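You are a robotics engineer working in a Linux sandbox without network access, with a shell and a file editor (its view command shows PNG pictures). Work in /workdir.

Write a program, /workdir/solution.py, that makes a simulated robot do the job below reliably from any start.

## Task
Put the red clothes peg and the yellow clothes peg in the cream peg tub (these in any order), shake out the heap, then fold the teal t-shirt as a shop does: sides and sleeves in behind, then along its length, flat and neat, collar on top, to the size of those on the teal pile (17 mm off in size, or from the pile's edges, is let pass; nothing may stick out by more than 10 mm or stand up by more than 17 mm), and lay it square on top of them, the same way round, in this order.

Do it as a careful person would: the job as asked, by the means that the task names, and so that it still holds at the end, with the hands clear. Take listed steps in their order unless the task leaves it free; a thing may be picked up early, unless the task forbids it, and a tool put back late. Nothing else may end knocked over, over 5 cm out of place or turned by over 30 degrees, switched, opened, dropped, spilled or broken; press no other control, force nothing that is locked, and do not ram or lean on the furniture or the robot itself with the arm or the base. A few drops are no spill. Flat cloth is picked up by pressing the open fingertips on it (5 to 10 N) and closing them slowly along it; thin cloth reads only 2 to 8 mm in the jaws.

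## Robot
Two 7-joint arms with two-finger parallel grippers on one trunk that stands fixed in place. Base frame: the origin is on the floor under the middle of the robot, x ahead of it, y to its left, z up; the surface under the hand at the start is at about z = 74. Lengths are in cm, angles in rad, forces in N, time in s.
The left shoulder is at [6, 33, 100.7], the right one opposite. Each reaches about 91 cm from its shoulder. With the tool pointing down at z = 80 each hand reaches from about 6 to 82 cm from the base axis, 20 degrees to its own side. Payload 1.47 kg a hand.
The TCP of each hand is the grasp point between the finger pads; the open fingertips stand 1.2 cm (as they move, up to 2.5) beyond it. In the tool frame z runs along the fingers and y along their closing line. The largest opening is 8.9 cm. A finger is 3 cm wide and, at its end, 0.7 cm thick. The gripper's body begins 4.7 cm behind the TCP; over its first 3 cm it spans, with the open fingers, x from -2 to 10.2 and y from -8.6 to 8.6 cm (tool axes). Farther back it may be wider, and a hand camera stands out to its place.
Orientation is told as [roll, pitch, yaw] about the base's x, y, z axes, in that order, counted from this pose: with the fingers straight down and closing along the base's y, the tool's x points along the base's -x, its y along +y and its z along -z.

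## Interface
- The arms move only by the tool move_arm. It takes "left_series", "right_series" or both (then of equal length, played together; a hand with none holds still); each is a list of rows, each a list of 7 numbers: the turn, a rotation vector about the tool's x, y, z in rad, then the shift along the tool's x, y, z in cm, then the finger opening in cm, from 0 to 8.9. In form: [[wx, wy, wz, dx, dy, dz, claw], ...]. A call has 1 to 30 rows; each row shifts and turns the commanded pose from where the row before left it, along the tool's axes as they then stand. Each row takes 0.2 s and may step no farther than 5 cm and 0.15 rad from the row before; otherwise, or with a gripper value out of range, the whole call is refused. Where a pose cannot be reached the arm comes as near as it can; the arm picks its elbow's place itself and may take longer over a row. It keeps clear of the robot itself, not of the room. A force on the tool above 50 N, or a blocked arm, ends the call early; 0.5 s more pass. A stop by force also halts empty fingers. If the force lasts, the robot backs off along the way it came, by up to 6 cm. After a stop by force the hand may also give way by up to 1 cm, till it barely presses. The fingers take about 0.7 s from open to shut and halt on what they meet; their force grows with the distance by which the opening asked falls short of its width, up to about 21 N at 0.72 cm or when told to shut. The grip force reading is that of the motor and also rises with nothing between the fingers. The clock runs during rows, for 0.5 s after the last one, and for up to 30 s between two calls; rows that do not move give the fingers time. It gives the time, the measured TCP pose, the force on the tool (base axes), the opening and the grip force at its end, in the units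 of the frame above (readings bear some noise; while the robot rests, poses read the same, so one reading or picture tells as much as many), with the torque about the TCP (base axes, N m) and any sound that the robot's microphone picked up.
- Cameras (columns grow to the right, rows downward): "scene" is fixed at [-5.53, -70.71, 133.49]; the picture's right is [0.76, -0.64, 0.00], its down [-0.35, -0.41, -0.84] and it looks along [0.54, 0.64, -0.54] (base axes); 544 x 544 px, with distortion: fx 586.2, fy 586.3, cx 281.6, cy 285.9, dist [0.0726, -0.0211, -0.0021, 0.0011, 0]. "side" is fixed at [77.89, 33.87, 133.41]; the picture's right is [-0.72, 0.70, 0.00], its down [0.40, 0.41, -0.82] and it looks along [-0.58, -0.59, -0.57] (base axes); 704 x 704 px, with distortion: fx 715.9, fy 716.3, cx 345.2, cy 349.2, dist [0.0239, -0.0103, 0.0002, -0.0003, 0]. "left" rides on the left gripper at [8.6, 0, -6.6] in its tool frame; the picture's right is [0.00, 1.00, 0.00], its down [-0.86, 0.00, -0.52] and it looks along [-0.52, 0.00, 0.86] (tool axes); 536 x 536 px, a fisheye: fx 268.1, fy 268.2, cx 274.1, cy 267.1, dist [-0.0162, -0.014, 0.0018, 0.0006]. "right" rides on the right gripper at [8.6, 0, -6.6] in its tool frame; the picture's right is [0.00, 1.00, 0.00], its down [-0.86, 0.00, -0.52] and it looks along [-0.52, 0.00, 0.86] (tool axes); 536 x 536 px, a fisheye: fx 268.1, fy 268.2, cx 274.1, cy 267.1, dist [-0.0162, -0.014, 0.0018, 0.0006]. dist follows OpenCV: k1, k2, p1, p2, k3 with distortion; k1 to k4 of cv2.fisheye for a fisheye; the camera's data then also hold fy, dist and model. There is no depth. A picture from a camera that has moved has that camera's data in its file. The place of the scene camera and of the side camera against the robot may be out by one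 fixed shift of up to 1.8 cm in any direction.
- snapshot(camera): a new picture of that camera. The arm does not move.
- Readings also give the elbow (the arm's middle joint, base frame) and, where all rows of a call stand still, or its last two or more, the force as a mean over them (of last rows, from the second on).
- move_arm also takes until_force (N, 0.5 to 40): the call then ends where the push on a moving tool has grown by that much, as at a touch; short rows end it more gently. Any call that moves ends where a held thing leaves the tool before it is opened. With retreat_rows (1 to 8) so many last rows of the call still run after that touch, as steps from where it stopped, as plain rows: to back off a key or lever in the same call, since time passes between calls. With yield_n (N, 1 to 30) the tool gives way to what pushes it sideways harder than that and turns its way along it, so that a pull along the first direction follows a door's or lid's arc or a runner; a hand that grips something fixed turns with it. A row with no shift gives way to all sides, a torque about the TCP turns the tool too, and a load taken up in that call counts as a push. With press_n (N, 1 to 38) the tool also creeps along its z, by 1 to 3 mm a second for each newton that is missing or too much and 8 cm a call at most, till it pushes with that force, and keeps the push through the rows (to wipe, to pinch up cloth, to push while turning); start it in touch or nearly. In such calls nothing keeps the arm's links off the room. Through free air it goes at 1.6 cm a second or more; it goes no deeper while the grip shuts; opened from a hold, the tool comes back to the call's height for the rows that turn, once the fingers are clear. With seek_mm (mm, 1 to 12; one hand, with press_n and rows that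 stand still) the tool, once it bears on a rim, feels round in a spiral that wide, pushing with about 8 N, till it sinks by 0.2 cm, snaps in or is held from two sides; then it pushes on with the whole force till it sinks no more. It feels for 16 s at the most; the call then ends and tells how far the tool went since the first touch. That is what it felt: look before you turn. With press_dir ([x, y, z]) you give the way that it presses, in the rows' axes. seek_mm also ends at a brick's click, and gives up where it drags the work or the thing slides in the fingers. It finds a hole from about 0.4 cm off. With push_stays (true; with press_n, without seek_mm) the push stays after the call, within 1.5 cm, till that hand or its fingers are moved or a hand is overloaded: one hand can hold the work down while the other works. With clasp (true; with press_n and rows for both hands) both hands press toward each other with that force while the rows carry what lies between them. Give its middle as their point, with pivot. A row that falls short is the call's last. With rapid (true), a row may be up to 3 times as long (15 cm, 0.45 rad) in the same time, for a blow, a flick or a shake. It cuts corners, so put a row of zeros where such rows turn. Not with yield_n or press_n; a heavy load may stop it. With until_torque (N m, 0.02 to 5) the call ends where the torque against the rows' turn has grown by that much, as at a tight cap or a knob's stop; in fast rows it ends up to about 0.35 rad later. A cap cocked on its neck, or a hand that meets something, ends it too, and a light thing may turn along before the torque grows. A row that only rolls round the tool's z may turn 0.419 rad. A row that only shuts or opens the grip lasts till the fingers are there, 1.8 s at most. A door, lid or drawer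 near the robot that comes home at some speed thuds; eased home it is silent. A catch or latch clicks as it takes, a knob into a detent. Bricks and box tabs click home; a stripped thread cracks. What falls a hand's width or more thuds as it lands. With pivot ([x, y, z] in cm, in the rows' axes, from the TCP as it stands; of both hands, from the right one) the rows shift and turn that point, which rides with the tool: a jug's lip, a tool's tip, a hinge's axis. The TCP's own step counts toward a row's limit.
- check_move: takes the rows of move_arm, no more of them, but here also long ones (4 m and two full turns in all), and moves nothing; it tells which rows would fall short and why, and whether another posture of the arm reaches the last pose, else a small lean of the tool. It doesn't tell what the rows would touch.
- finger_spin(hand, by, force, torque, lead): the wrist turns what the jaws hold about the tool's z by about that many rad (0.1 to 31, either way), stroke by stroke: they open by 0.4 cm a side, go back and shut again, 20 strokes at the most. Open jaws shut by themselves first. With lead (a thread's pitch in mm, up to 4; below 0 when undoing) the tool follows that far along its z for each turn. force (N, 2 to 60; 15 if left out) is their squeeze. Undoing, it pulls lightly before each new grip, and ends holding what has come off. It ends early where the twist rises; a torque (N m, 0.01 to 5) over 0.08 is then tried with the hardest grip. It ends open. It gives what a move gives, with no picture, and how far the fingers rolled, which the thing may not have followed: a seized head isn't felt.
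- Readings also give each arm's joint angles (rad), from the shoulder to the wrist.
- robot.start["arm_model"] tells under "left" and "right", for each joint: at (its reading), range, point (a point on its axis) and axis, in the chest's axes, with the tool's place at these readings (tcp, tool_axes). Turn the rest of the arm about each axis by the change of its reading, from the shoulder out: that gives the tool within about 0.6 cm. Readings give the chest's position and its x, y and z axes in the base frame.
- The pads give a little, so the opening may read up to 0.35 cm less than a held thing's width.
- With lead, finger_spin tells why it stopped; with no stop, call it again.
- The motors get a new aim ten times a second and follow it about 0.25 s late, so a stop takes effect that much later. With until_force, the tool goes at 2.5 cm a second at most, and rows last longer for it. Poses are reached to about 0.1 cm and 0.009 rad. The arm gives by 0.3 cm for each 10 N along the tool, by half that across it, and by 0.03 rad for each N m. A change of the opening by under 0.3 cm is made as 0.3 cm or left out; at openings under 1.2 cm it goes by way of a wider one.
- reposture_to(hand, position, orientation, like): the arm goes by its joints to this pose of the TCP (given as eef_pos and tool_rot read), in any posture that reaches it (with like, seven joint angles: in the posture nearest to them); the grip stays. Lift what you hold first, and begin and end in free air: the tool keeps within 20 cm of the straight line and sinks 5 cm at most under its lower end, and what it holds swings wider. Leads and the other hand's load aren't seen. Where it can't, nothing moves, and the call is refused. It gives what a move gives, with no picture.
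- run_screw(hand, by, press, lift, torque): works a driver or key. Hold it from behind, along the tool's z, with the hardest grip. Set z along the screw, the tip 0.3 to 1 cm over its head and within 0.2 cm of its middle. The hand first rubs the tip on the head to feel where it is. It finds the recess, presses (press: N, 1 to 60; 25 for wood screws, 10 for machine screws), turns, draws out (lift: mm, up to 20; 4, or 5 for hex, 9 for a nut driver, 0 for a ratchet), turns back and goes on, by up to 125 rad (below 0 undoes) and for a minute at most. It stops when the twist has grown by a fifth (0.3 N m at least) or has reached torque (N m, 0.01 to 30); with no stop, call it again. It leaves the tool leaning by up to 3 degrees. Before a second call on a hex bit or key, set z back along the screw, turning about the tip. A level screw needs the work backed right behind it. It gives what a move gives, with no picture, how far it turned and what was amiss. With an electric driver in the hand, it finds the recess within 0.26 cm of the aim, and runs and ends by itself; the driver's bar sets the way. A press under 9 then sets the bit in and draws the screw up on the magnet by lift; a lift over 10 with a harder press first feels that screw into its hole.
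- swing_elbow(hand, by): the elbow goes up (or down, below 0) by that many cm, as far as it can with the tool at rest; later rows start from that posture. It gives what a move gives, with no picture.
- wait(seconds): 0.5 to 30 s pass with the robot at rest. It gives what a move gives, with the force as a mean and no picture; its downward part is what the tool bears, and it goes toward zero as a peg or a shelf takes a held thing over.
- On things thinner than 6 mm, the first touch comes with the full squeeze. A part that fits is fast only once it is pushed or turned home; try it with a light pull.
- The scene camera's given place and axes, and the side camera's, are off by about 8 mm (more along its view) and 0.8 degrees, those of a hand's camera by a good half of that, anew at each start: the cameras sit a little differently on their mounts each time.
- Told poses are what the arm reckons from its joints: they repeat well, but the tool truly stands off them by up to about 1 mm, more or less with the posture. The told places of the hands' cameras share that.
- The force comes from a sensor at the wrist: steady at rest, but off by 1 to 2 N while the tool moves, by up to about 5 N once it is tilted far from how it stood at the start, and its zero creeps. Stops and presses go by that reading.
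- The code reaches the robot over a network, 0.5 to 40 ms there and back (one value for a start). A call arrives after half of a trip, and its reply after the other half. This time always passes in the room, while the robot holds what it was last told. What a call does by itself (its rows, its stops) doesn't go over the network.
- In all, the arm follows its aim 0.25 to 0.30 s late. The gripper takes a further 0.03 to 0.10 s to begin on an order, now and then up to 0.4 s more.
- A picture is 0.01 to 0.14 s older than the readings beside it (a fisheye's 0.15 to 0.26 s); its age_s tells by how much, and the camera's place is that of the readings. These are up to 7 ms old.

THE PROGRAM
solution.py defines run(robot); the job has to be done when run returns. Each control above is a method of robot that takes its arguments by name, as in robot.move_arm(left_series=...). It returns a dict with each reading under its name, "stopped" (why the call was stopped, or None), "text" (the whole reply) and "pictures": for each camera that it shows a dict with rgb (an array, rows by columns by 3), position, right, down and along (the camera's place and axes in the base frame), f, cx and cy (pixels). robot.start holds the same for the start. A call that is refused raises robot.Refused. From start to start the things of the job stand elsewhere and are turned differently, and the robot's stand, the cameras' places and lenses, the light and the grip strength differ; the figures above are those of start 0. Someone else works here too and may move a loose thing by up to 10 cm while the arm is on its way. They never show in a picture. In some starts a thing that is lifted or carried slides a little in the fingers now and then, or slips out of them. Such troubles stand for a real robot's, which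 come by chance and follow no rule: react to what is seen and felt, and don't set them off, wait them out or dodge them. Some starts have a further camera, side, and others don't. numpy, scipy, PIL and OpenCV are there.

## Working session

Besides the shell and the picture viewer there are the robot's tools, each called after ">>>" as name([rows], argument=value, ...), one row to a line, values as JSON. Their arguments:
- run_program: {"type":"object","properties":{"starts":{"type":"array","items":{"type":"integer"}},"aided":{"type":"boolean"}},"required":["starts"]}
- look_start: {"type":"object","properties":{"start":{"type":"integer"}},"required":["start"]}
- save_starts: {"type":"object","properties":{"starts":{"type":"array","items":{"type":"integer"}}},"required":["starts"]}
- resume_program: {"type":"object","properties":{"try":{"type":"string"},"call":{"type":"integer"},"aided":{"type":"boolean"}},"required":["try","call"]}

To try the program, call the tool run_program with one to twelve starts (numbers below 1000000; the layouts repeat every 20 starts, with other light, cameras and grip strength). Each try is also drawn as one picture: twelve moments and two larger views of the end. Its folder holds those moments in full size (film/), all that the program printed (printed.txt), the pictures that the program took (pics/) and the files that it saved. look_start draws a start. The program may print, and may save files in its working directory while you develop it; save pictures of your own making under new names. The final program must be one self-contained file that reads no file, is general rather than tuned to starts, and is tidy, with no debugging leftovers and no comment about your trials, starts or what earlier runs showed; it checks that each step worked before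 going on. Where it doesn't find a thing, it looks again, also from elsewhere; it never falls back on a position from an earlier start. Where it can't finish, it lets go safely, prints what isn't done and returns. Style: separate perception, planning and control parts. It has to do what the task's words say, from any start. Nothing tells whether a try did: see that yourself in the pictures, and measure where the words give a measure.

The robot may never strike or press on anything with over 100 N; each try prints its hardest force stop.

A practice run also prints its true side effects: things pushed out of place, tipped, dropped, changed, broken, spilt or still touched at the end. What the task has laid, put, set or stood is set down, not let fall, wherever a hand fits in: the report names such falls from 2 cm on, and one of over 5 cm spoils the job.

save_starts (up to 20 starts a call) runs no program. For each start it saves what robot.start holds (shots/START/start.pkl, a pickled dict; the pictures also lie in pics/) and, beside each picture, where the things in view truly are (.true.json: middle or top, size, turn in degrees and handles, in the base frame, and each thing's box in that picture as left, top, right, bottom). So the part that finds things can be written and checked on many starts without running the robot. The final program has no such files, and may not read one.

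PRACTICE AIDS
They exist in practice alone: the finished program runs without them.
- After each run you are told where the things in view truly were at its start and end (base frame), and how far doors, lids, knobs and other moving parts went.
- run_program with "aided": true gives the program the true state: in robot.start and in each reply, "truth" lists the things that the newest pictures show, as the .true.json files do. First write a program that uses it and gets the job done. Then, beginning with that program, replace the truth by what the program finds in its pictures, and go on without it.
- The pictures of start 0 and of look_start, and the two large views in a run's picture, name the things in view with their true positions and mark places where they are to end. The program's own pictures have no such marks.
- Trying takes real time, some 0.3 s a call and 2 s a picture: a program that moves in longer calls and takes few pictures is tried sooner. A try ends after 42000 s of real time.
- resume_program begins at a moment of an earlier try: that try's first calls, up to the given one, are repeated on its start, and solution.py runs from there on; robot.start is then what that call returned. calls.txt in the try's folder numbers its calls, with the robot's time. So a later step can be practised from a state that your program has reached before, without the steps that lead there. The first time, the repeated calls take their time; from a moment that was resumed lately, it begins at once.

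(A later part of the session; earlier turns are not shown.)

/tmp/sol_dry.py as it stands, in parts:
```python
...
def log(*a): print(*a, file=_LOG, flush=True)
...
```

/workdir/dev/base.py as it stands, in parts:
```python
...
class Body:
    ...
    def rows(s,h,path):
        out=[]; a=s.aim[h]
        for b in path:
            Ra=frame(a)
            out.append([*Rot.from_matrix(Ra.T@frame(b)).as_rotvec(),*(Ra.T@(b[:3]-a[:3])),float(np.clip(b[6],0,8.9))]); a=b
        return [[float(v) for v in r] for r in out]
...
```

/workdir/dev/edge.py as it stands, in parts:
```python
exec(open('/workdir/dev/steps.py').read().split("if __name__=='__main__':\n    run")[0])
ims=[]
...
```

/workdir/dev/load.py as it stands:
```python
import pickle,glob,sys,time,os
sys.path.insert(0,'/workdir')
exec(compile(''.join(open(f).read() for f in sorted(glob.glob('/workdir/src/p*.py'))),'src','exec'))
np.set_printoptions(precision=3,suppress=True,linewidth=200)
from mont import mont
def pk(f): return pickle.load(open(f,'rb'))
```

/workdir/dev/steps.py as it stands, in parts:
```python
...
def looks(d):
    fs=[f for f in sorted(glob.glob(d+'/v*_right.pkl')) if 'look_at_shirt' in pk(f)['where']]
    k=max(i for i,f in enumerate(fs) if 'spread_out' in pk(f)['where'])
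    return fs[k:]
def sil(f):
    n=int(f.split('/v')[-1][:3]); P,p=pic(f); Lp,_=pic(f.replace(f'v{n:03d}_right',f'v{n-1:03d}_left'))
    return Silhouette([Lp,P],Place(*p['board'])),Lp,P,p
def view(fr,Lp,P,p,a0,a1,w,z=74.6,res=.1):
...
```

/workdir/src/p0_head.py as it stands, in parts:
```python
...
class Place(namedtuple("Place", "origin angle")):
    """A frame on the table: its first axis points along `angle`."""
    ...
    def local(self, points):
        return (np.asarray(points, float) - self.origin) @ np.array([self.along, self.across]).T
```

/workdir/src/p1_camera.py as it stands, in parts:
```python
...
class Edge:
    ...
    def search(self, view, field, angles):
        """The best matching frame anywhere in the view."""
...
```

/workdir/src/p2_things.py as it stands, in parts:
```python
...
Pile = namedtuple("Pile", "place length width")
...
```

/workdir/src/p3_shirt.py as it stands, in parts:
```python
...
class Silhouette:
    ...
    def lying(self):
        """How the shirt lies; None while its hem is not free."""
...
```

```bash
cd /workdir; cat > dev/edges.py <<'E'
"""edges.py run starts : typical/max overhang on each side, for every trace after the first"""
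exec(open('/workdir/dev/tvs.py').read().split("if __name__")[0])
run=sys.argv[1]
def sides(o,pile):
    a,c=pile.place.local(o).T; L,W=pile.length/2,pile.width/2; out=[]
    for name,v,sel in (('near',-a-L,(a<0)&(abs(c)<W-1)),('far',a-L,(a>0)&(abs(c)<W-1)),('left',c-W,(c>0)&(abs(a)<L-2)),('right',-c-W,(c<0)&(abs(a)<L-2))):
        k=v.argmax(); out.append(f'{name} {np.median(v[sel]):5.2f}/{v.max():4.2f}@{(c if name in ("near","far") else a)[k]:5.1f}')
    return '  '.join(out)
for s in sys.argv[2:]:
    d=f'runs/{run}_start{s}'; ps=sorted(glob.glob(d+'/p*.pk'))
    var=[l.strip() for l in open(d+'/log.txt') if l.startswith('VAR')]; print(s,var)
    for f in ps[1:3]:
        p=pk(f); pile=Pile(Place(*p['pile'][0]),*p['pile'][1:]); n=int(f[-6:-3])
        vs=[g for g in sorted(glob.glob(d+'/v*_right.pkl')) if int(os.path.basename(g)[1:4])<=n]
        T=pk(vs[-1]).get('truth') or []; sh=[t for t in T if t['name']=='teal t-shirt']; pl=[t for t in T if 'folded' in t['name']]
        print('   ',sides(p['outline'],pile),'| shirt',[(pile.place.local(t['centre'][:2]).round(1).tolist(),t['top_z'],t.get('size')) for t in sh],'pile',[pile.place.local(t['centre'][:2]).round(1).tolist() for t in pl])
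E
python dev/edges.py 030 120 127 135 126 136 123 132 134 122 133 139; python - <<'E'
import pickle,glob
f=sorted(glob.glob('/workdir/runs/030_start122/v*_right.pkl'))[-1]
for t in pickle.load(open(f,'rb'))['truth']: print(t)
E
```

```text
120 ['VAR 2.2 0 0.1 0.55 (6.0, 1.4, -3.6, -8.6)']
    near  0.10/0.38@  0.2  far -0.80/0.20@  4.5  left  0.01/0.25@-10.7  right -0.06/0.49@-10.1 | shirt [([-1.1, -0.2], 82.6, None)] pile [[-0.0, -0.3], [1.0, 0.1]]
    near  0.30/0.39@ -2.9  far -0.70/0.47@ -4.3  left  0.02/0.26@-10.8  right  0.02/0.31@ -4.9 | shirt [([-1.1, -0.2], 82.0, None)] pile [[-0.0, -0.3], [1.0, 0.1]]
127 ['VAR 2.7 0 0.1 0.2 (6.0, 1.4, -3.6, -8.6)']
    near -0.04/0.17@ -1.4  far -0.90/0.24@  5.7  left  0.14/0.55@ -9.0  right  0.18/0.85@ -5.3 | shirt [([-1.3, -0.0], 82.5, None)] pile [[-0.1, -0.1], [1.2, 0.5]]
    near  0.17/0.37@  0.1  far -0.81/0.29@ -4.5  left  0.22/0.66@ -4.3  right  0.30/1.05@ -6.9 | shirt [([-1.2, -0.0], 81.8, None)] pile [[-0.1, -0.1], [1.2, 0.5]]
135 ['VAR 2.7 -0.28 -1.0 0.2 (-8.6, -3.6, 1.4, 6.0)']
    near -0.13/0.06@ -0.5  far -0.77/0.20@ -5.4  left -0.00/0.21@  8.2  right  0.49/0.92@ -9.9 | shirt [([-0.9, -0.4], 82.7, None)] pile [[-0.3, -0.3], [1.0, 0.7]]
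    near  0.01/0.14@  0.2  far -0.55/0.45@ -5.1  left  0.05/0.19@  8.3  right  0.60/0.90@ -3.3 | shirt [([-0.9, -0.3], 81.7, None)] pile [[-0.2, -0.3], [1.0, 0.7]]
126 ['VAR 2.2 -0.28 -1.0 0.55 (-8.6, -3.6, 1.4, 6.0)']
    near -0.16/0.04@ -1.1  far -0.37/0.80@ -4.3  left  0.14/0.35@  8.9  right  0.56/0.91@ -8.3 | shirt [([-0.6, -0.3], 82.7, None)] pile [[-0.1, -0.3], [0.9, -0.3]]
    near -0.19/-0.00@ -1.6  far -0.32/0.90@ -4.3  left  0.20/0.30@ -2.6  right  0.71/0.88@ -5.6 | shirt [([-0.7, -0.2], 82.1, None)] pile [[-0.1, -0.3], [0.9, -0.3]]
136 ['VAR 2.2 0 0.1 0.2 (-8.6, -3.6, 1.4, 6.0)']
    near -0.07/0.14@  0.8  far -1.54/0.47@ -5.5  left -0.02/0.16@  7.1  right  0.16/1.25@ -7.8 | shirt [([-1.5, -0.4], 82.9, None)] pile [[-0.1, -0.2], [0.9, 0.2]]
    near  0.19/0.45@  0.1  far -0.98/0.77@ -5.5  left  0.23/0.38@  5.4  right  0.19/1.05@ -7.6 | shirt [([-1.5, -0.2], 82.0, None)] pile [[-0.1, -0.2], [0.9, 0.2]]
123 ['VAR 2.7 -0.15 -0.4 0.55 (-8.6, -3.6, 1.4, 6.0)']
    near -0.02/0.15@  0.3  far -0.77/0.72@ -5.9  left -0.17/-0.01@  8.8  right  0.24/0.99@ -9.5 | shirt [([-1.1, 0.1], 83.1, None)] pile [[-0.4, -0.2], [0.6, 0.1]]
    near  0.10/0.25@ -0.0  far -0.69/0.72@ -5.8  left -0.17/-0.01@  8.9  right  0.13/0.79@ -9.5 | shirt [([-1.1, 0.2], 81.9, None)] pile [[-0.4, -0.2], [0.6, 0.1]]
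132 ['VAR 2.7 0 0.1 0.55 (-8.6, -3.6, 1.4, 6.0)']
    near -0.16/0.00@  1.5  far -0.69/0.03@  5.5  left  0.46/1.03@ -0.8  right  0.43/1.21@ -6.7 | shirt [([-1.4, 0.2], 83.8, None)] pile [[-0.2, -0.2], [0.8, 0.1]]
    near  0.16/0.31@  1.9  far -0.66/0.33@ -3.9  left  0.98/1.73@ -1.1  right  0.83/1.29@ -5.3 | shirt [([-1.5, 0.3], 82.2, None)] pile [[-0.2, -0.2], [0.8, 0.1]]
134 ['VAR 2.2 -0.15 -0.4 0.2 (6.0, 1.4, -3.6, -8.6)']
    near  1.32/1.72@  1.5  far -2.31/-1.52@ -2.3  left  0.00/1.40@ -1.0  right -0.32/1.27@ -9.7 | shirt [([-3.3, 1.0], 84.3, None)] pile [[-0.1, -0.3], [0.9, -0.4]]
    near  1.53/1.85@  1.8  far -2.29/-1.82@ -5.3  left  0.69/2.01@ -6.0  right -0.62/1.23@-10.3 | shirt [([-3.0, 1.0], 82.5, None)] pile [[-0.0, -0.3], [0.9, -0.4]]
122 ['VAR 2.7 -0.28 -1.0 0.55 (6.0, 1.4, -3.6, -8.6)']
    near -0.03/0.18@ -1.7  far -0.83/0.34@  4.8  left -0.01/0.47@ -9.6  right  0.09/0.28@ -4.7 | shirt [([-0.6, 0.2], 83.1, None)] pile [[-0.1, -0.4], [0.9, 0.0]]
    near -0.11/0.08@ -1.9  far -0.52/0.54@ -5.0  left -0.03/0.47@ -9.8  right  0.11/0.32@ -2.8 | shirt [([-0.5, 0.2], 82.2, None)] pile [[-0.1, -0.4], [0.9, 0.0]]
133 ['VAR 2.2 -0.15 -0.4 0.55 (-8.6, -3.6, 1.4, 6.0)']
    near  0.04/0.16@  5.1  far  0.03/1.27@ -4.2  left  0.33/0.72@ -8.3  right  0.75/1.28@ -9.0 | shirt [([-1.2, -0.0], 82.9, None)] pile [[-0.3, -0.2], [0.8, -0.3]]
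    near  0.13/0.25@  4.1  far  0.26/1.58@ -4.2  left  0.73/0.86@  4.9  right  1.05/1.32@ -2.5 | shirt [([-1.2, 0.1], 81.8, None)] pile [[-0.3, -0.2], [0.8, -0.3]]
139 ['VAR 2.2 -0.28 -1.0 0.2 (6.0, 1.4, -3.6, -8.6)']
    near -0.13/0.04@ -0.3  far -0.46/0.10@ -5.2  left  0.19/0.83@-10.5  right  0.05/0.81@ -8.4 | shirt [([-0.7, -0.1], 82.9, None)] pile [[-0.2, -0.1], [1.0, 0.4]]
    near -0.04/0.12@  0.3  far -0.26/0.60@ -5.3  left  0.38/0.94@-10.6  right  0.59/0.75@ -7.5 | shirt [([-0.7, -0.1], 81.7, None)] pile [[-0.2, -0.1], [1.0, 0.4]]
{'name': 'red clothes peg', 'centre': [48.1, -37.1, 76.0], 'size': [1.7, 7.2, 1.6], 'yaw': -91.0, 'tilt': 0, 'foot_top_z': [75.2, 76.8]}
{'name': 'peg tub', 'top': [48.0, -38.8, 75.2], 'size': [8.9, 8.9], 'yaw': -89.0}
{'name': 'yellow clothes peg', 'centre': [48.0, -40.4, 76.0], 'size': [1.7, 7.2, 1.6], 'yaw': -88.0, 'tilt': 0, 'foot_top_z': [75.2, 76.8]}
{'name': 'teal t-shirt', 'centre': [40.2, -56.4, 80.2], 'corners': [[30.4, -47.2, 79.6], [30.9, -65.7, 80.6], [51.4, -64.6, 80.4], [50.8, -47.9, 80.0]], 'top_z': 82.2, 'own_corners': [[49.0, -53.5, 79.1], [48.3, -59.4, 79.8], [42.6, -59.6, 80.3], [39.5, -52.6, 80.9]], 'lies_open': 0.27, 'neck': [51.4, -56.5, 79.1]}
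{'name': 'folded teal t-shirt', 'centre': [40.7, -57.0, 77.9], 'size': [18.9, 22.9, 2.1], 'yaw': -88.0, 'tilt': 0, 'foot_top_z': [76.9, 79.0]}
{'name': 'folded teal t-shirt', 'centre': [41.7, -56.6, 75.8], 'size': [18.9, 22.9, 2.1], 'yaw': -91.0, 'tilt': 0, 'foot_top_z': [74.6, 77.0]}
{'name': 'plywood shirt board', 'centre': [41.1, -50.4, 74.4], 'size': [34.0, 26.0, 0.8], 'yaw': -90.0, 'tilt': 0, 'foot_top_z': [74.0, 74.8]}
{'name': 'cream peg tub', 'centre': [48.0, -38.8, 76.8], 'size': [9.5, 9.5, 4.0], 'yaw': -89.0, 'tilt': 0, 'foot_top_z': [74.8, 78.8]}
{'name': 'pink washing tub', 'centre': [67.0, 27.5, 77.5], 'size': [29.5, 22.2, 7.0], 'yaw': -1.0, 'tilt': 0, 'foot_top_z': [74.0, 81.0]}
```

```bash
cd /workdir; python - <<'E'
import glob,re
for d in sorted(glob.glob('runs/0[123][0-9]_start1[0-9][0-9]')):
    if d[5:8] not in('017','019','021','024','030'): continue
    out=[]
    for l in open(d+'/log.txt'):
        if '> lying' in l:
            m=re.search(r"\('(\w+)', '(\w+)', ([\d.]+), array\(\[ *([-\d.]+)",l)
            out.append(f"{m[1]}-{m[2]}{float(m[3]):.0f}@{float(m[4]):.0f}" if m else '.')
        elif '> hands_would_cross' in l and 'TURN' in l: out.append('T')
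        elif '> end_pinches' in l: out.append('S')
        elif 'Mishap' in l: out.append('!')
        elif '> side_fold' in l: out.append('F')
    print(d[5:],' '.join(out))
E
```

```text
017_start100 . S dn-hem30@50 dn-FLAT31@68 F F
017_start102 . S dn-hem30@51 dn-FLAT30@68 F F
017_start103 . S UP-hem30@52 T dn-FLAT30@68 F F
017_start104 . S dn-hem30@51 dn-FLAT31@68 F F
017_start106 . S dn-hem31@51 dn-FLAT31@68 F F
017_start107 . S dn-hem30@51 dn-FLAT30@67 F F
017_start109 . S UP-hem31@53 T dn-FLAT31@68 F F
017_start110 . S UP-hem30@53 T dn-FLAT30@69 F F
017_start112 . S UP-hem30@53 T dn-FLAT30@68 F F
017_start113 . S UP-hem30@52 T dn-FLAT30@67 F ! . S dn-hem32@41 UP-hem30@31 dn-FLAT30@68 F F
017_start118 . S UP-hem30@52 T dn-hem29@67 dn-hem29@68 dn-FLAT30@68 F F
017_start119 . S dn-hem30@50 dn-FLAT31@68 F F
019_start101 . S dn-hem30@51 dn-FLAT30@67 F F
019_start102 . S dn-hem31@54 dn-FLAT31@68 F F
019_start104 . S dn-hem30@51 dn-FLAT31@68 F F
019_start105 . S dn-hem30@51 dn-FLAT31@68 F F . S
019_start108 . S UP-hem30@53 T dn-FLAT30@68 F F
019_start111 . S UP-hem30@52 T dn-FLAT30@68 F F
019_start112 . S UP-hem30@52 T dn-FLAT29@68 F F
019_start113 . S UP-hem30@52 T dn-FLAT30@68 F F
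019_start114 . S UP-hem30@53 T dn-hem30@68 dn-hem30@68 dn-FLAT30@68 F F
019_start115 . S dn-hem30@52 dn-FLAT30@68 F F
019_start116 . S UP-hem30@52 T dn-FLAT30@68 F F
019_start117 . S dn-hem30@52 dn-FLAT30@67 F F
021_start100 . S dn-hem31@50 dn-FLAT29@69 F F
021_start101 . S dn-hem30@50 dn-FLAT30@69 F F
021_start102 . S dn-hem31@54 dn-FLAT31@68 F F
021_start104 . S dn-hem30@51 dn-FLAT29@67 F F
021_start105 . S dn-hem30@52 dn-FLAT30@68 F F
021_start108 . S UP-hem30@53 T dn-FLAT29@69 F F
021_start109 . S UP-hem30@53 T dn-FLAT31@68 F F
021_start110 . S UP-hem30@53 T dn-FLAT31@68 F F
021_start111 . S UP-hem30@52 T dn-FLAT30@68 F F
021_start112 . S UP-hem30@53 T dn-FLAT29@69 F F
021_start113 . S UP-hem31@55 T dn-FLAT31@68 F F
021_start117 . S dn-hem30@51 dn-FLAT30@68 F F
024_start100 . S dn-hem30@50 dn-FLAT30@68 F F
024_start101 . S dn-hem30@51 dn-FLAT31@68 F F
024_start102 . S dn-hem31@53 dn-FLAT31@68 F F
024_start104 . S dn-hem29@51 dn-FLAT30@68 F F
024_start105 . S dn-hem30@51 dn-FLAT30@68 F F
024_start108 . S UP-hem30@52 T dn-FLAT30@69 F F
024_start109 . S UP-hem30@53 T dn-FLAT31@68 F F
024_start110 . S UP-hem30@53 T dn-FLAT30@68 F F
024_start111 . S UP-hem30@52 T dn-hem29@68 dn-FLAT30@68 F F
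024_start112 . S UP-hem30@53 T dn-FLAT30@69 F F !
024_start113 . S UP-hem30@52 T dn-FLAT31@69 F F
024_start117 . S dn-hem30@51 dn-FLAT31@68 F F
030_start120 . S dn-hem31@50 dn-FLAT31@68 F F
030_start122 . S dn-hem30@51 dn-FLAT31@68 F F
030_start123 . S UP-hem30@53 T dn-hem29@68 dn-hem30@68 dn-FLAT30@68 F F
030_start126 . S dn-hem30@51 dn-FLAT30@68 F F
030_start127 . S dn-hem30@51 dn-FLAT31@68 F F
030_start132 . S UP-hem30@52 T dn-FLAT30@69 F F
030_start133 . S UP-hem30@54 T dn-FLAT30@69 F F
030_start134 . S UP-hem30@52 T dn-FLAT29@69 F F
030_start135 . S dn-hem30@52 dn-FLAT31@68 F F
030_start136 . S UP-hem30@52 T dn-FLAT29@69 F F
030_start138 . S dn-hem30@52 UP-FLAT30@67 T dn-FLAT30@67 F !
030_start139 . S dn-hem30@50 dn-FLAT29@69 F F
```

```bash
cd /workdir; cat dev/steps.py; cat mont.py; python - <<'E'
import re
for n in (122,132):
    print(n)
    for l in open(f'/workdir/runs/030_start{n}/log.txt'):
        if 'shake_out' in l or 'lay_by_hem' in l or 'lay_down' in l: print(l[:260].rstrip())
E
```

```text
"""steps.py run starts... : last four looks (flat, side 1, side 2, halved) + stack, in the shirt's frame"""
exec(open('/workdir/dev/tvs.py').read().split("if __name__")[0])
def looks(d):
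    fs=[f for f in sorted(glob.glob(d+'/v*_right.pkl')) if 'look_at_shirt' in pk(f)['where']]
    k=max(i for i,f in enumerate(fs) if 'spread_out' in pk(f)['where'])
    return fs[k:]
def sil(f):
    n=int(f.split('/v')[-1][:3]); P,p=pic(f); Lp,_=pic(f.replace(f'v{n:03d}_right',f'v{n-1:03d}_left'))
    return Silhouette([Lp,P],Place(*p['board'])),Lp,P,p
def view(fr,Lp,P,p,a0,a1,w,z=74.6,res=.1):
    u,v=np.meshgrid(np.arange(a1,a0,-res),np.arange(w,-w,-res),indexing='ij'); W=fr.world(np.stack([u,v],-1)); W3=np.dstack([W,np.full_like(u,z)])
    ims=[cv2.remap(Q.rgb,Q.pixels(W3).astype(np.float32),None,cv2.INTER_CUBIC)[...,::-1].astype(np.float32)*130/np.median(Q.rgb[Q.usable()>0].max(-1)) for Q in (Lp,P)]
    im=enh(np.where((W[...,1]>(Lp.position[1]+P.position[1])/2)[...,None],ims[0],ims[1]))
    q=lambda x,y:(int((w-y)/res),int((a1-x)/res))
    for s in (1,-1): cv2.line(im,q(a0,s*9.45),q(a1,s*9.45),(0,0,255),1)
    for t in p.get('truth') or []:
        if t['name']=='teal t-shirt':
            for c,col in zip(t['own_corners']+[t['neck']],[(0,0,255),(0,0,255),(255,0,255),(255,0,255),(255,255,255)]): cv2.circle(im,q(*fr.local(c[:2])),4,col,1)
    return im
if __name__=='__main__':
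    run=sys.argv[1]; rows=[]
    for s in sys.argv[2:]:
        d=f'runs/{run}_start{s}'; fs=looks(d); S=[sil(f) for f in fs[:4]]; fr=S[0][0].lying().place
        ims=[view(fr,*x[1:],-2,47,w) for x,w in zip(S,(25,25,14,14))]
        row=np.hstack(ims); cv2.putText(row,f'{run}_{s}',(3,22),0,.8,(0,0,0),2); rows.append(row)
    im=np.vstack(rows); k=min(1,1500/im.shape[0]); cv2.imwrite('pics/t.png',cv2.resize(im,None,fx=k,fy=k,interpolation=cv2.INTER_AREA))
import sys,cv2,numpy as np,os
def mont(files,out='pics/t.png',size=500,cols=4):
    ims=[]
    for f in files:
        im=cv2.imread(f) if isinstance(f,str) else f
        h,w=im.shape[:2]; s=size/max(h,w)
        im=cv2.resize(im,(int(w*s),int(h*s)),interpolation=cv2.INTER_AREA)
        c=np.zeros((size,size,3),np.uint8); c[:im.shape[0],:im.shape[1]]=im
        if isinstance(f,str): cv2.putText(c,f.replace('runs/','').replace('/pics','').replace('.png',''),(3,14),0,0.5,(0,255,255),1)
        ims.append(c)
    cols=min(cols,len(ims))
    while len(ims)%cols: ims.append(np.zeros_like(ims[0]))
    cv2.imwrite(out,np.vstack([np.hstack(ims[i:i+cols]) for i in range(0,len(ims),cols)]))
if __name__=='__main__': mont(sys.argv[3:],size=int(sys.argv[1]),cols=int(sys.argv[2]))
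122
#52 t=58.4 rt=32 n=6 shake_out/take_up L[36.4, 1.7, 77.1] F[-0.4, -0.1, 1.0] g3.26 e[15, 25, 128] R[52.0, -12.6, 77.0] F[-0.1, 0.0, 1.0] g3.26 e[21, -26, 125]
#53 t=65.7 rt=462 n=7 shake_out/take_up L[36.5, 1.6, 76.9] F[-0.8, -1.0, 5.4] g0.48 e[16, 25, 128] R[52.0, -12.5, 76.7] F[0.0, -0.6, 5.9] g0.44 e[21, -26, 125] press_n=6
#54 t=68.5 rt=356 n=11 shake_out/take_up L[42.8, 6.2, 115.4] F[-0.2, -0.1, -0.4] g0.44 e[9, 30, 130] R[41.0, -14.7, 115.5] F[0.2, 0.3, -0.1] g0.41 e[4, -34, 130]
#56 t=72.9 rt=410 n=12 spread_out/shake_out L[41.9, 8.7, 115.4] F[-0.2, -0.2, -0.1] g0.44 e[7, 32, 130] R[40.0, -17.2, 115.4] F[-0.2, 0.3, -0.3] g0.41 e[3, -35, 130]
#58 t=78.8 rt=206 n=29 spread_out/shake_out L[42.6, 17.0, 115.5] F[-0.4, -2.7, -0.1] g0.44 e[5, 34, 130] R[39.3, -25.4, 115.4] F[0.3, 3.0, 0.0] g0.41 e[-1, -36, 130] until_force=3 stopped in row 27 (right hand): the force on the tool changed by as much as was
#60 t=83.0 rt=155 n=18 spread_out/shake_out L[29.6, 17.8, 78.1] F[-0.2, -2.0, 0.0] g0.44 e[5, 33, 130] R[26.4, -24.0, 78.2] F[0.2, 2.1, 0.2] g0.41 e[-1, -36, 130]
#62 t=85.1 rt=62 n=5 spread_out/shake_out L[29.7, 17.8, 86.1] F[-0.3, -0.4, -0.1] g3.44 e[-2, 38, 129] R[26.3, -24.0, 86.1] F[0.0, 0.0, 0.4] g3.51 e[-9, -40, 126]
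#69 t=91.5 rt=16 n=10 lay_by_hem/take_up L[50.5, 11.6, 77.0] F[-0.5, -0.1, 1.0] g3.4 e[22, 28, 126] R[50.5, -16.3, 77.0] F[0.0, 0.1, 0.5] g3.44 e[20, -29, 126]
#70 t=93.5 rt=55 n=7 lay_by_hem/take_up L[49.2, 11.5, 76.7] F[1.2, -0.4, 4.8] g0.33 e[21, 28, 126] R[49.3, -16.2, 76.7] F[1.3, 0.0, 4.7] g0.33 e[20, -29, 127] press_n=6
#71 t=97.3 rt=110 n=16 lay_by_hem/take_up L[17.3, 11.3, 121.1] F[-0.3, -0.2, -0.4] g0.33 e[-8, 38, 126] R[14.8, -16.1, 121.1] F[0.0, 0.3, -0.1] g0.33 e[-12, -39, 124]
#73 t=101.5 rt=104 n=18 lay_by_hem/lay_down L[67.5, 7.2, 77.3] F[-0.3, -0.3, 0.5] g0.33 e[31, 25, 114] R[65.1, -20.7, 77.3] F[-0.4, 0.4, 0.5] g0.33 e[28, -29, 120]
#75 t=103.8 rt=40 n=8 lay_by_hem/lay_down L[72.7, 6.7, 85.4] F[-0.3, -0.3, 0.4] g2.52 e[32, 24, 111] R[70.3, -21.2, 85.3] F[-0.3, 0.2, 0.4] g2.48 e[29, -29, 119]
132
#52 t=58.1 rt=26 n=6 shake_out/take_up L[40.4, 0.3, 77.0] F[0.2, 0.1, 0.1] g3.19 e[18, 24, 126] R[56.3, -14.0, 77.0] F[0.1, -0.5, 1.6] g3.24 e[23, -26, 124]
#53 t=65.1 rt=441 n=7 shake_out/take_up L[40.4, 0.3, 76.7] F[-1.0, 0.2, 5.9] g0.48 e[18, 23, 126] R[56.5, -13.8, 77.0] F[1.0, 0.1, 6.1] g0.65 e[24, -25, 124] press_n=6
#54 t=68.1 rt=190 n=11 shake_out/take_up L[41.9, 8.8, 115.4] F[-0.3, -0.6, -0.3] g0.43 e[7, 32, 130] R[42.0, -12.7, 115.4] F[0.2, 0.2, -0.1] g0.48 e[6, -33, 131]
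#56 t=72.7 rt=240 n=12 spread_out/shake_out L[41.0, 11.0, 115.4] F[0.0, -0.9, -0.2] g0.43 e[6, 33, 131] R[41.0, -14.9, 115.5] F[0.1, 0.2, -0.3] g0.48 e[4, -34, 130]
#58 t=78.6 rt=298 n=29 spread_out/shake_out L[41.0, 19.4, 115.4] F[-0.5, -3.1, -0.3] g0.43 e[3, 35, 130] R[41.0, -23.4, 115.4] F[0.0, 3.0, -0.3] g0.48 e[2, -36, 130] until_force=3 stopped in row 27 (left hand): the force on the tool changed by as much as was a
#60 t=82.8 rt=178 n=18 spread_out/shake_out L[27.9, 19.0, 78.2] F[0.0, -2.0, -0.2] g0.43 e[3, 34, 130] R[28.0, -23.0, 78.1] F[0.5, 1.7, 0.5] g0.48 e[1, -36, 130]
#62 t=85.0 rt=47 n=5 spread_out/shake_out L[28.0, 19.1, 86.2] F[-0.6, -0.1, -0.3] g3.43 e[-5, 39, 128] R[28.0, -23.0, 86.1] F[0.0, 0.1, 0.0] g3.48 e[-7, -40, 126]
#73 t=100.0 rt=90 n=13 turn_round/lay_down L[33.1, 6.2, 77.4] F[-0.1, -0.1, 0.2] g0.31 e[13, 28, 129] R[60.8, 6.0, 77.4] F[0.0, -0.2, 0.4] g0.24 e[29, -20, 114]
#75 t=103.0 rt=60 n=8 turn_round/lay_down L[33.1, 11.4, 85.2] F[-0.6, -0.4, -0.3] g2.47 e[3, 32, 130] R[60.8, 11.2, 85.2] F[0.1, -0.2, 0.1] g2.45 e[28, -17, 111]
#81 t=107.4 rt=14 n=7 lay_by_hem/take_up L[60.4, 8.1, 76.9] F[-0.2, -0.5, 0.2] g3.41 e[28, 26, 120] R[32.8, 7.5, 77.1] F[-0.1, 0.2, 0.3] g3.41 e[18, -22, 126]
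#82 t=109.4 rt=55 n=7 lay_by_hem/take_up L[60.5, 6.6, 76.7] F[-0.9, 1.8, 6.8] g0.36 e[28, 25, 119] R[32.8, 6.1, 76.7] F[-0.5, 1.6, 5.0] g0.43 e[18, -23, 126] press_n=6
#83 t=113.5 rt=123 n=18 lay_by_hem/take_up L[16.1, 11.9, 121.0] F[-0.2, 0.0, -0.7] g0.31 e[-11, 35, 125] R[16.0, -15.9, 121.1] F[0.2, 0.1, -0.3] g0.29 e[-5, -45, 125]
#85 t=118.5 rt=125 n=18 lay_by_hem/lay_down L[66.4, 11.8, 77.2] F[-0.9, -0.7, 0.2] g0.31 e[31, 28, 117] R[66.4, -15.6, 77.4] F[-0.1, -0.1, 0.3] g0.29 e[28, -22, 118]
#87 t=120.9 rt=40 n=8 lay_by_hem/lay_down L[71.6, 11.7, 85.2] F[-0.4, 0.1, -0.3] g2.47 e[32, 27, 114] R[71.7, -15.6, 85.3] F[0.3, -0.5, 0.2] g2.52 e[30, -24, 115]
```

```bash
cd /workdir; cat > dev/steps2.py <<'E'
"""steps2.py run starts... : flat, narrowed, halved; two tries a row"""
exec(open('/workdir/dev/steps.py').read().split("if __name__=='__main__':\n    run")[0])
run=sys.argv[1]; rows=[]
for s in sys.argv[2:]:
    d=f'runs/{run}_start{s}'; fs=looks(d); S=[sil(f) for f in fs[:4]]; fr=S[0][0].lying().place
    ims=[view(fr,*x[1:],-2,47,w) for x,w in zip(S,(25,25,13,13))]; del ims[1]
    while len(ims)<3: ims.append(np.zeros((490,260,3),np.uint8))
    row=np.hstack(ims); cv2.putText(row,f'{run}_{s}',(3,22),0,.8,(0,0,0),2); rows.append(row)
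if len(rows)%2: rows.append(rows[0]*0)
im=np.vstack([np.hstack(rows[i:i+2]) for i in range(0,len(rows),2)]); k=min(1,1900/max(im.shape[:2])); cv2.imwrite('pics/t.png',cv2.resize(im,None,fx=k,fy=k,interpolation=cv2.INTER_AREA))
E
python dev/steps2.py 030 120 123 122 133 127 136 135 132
```

```text
(no output)
```

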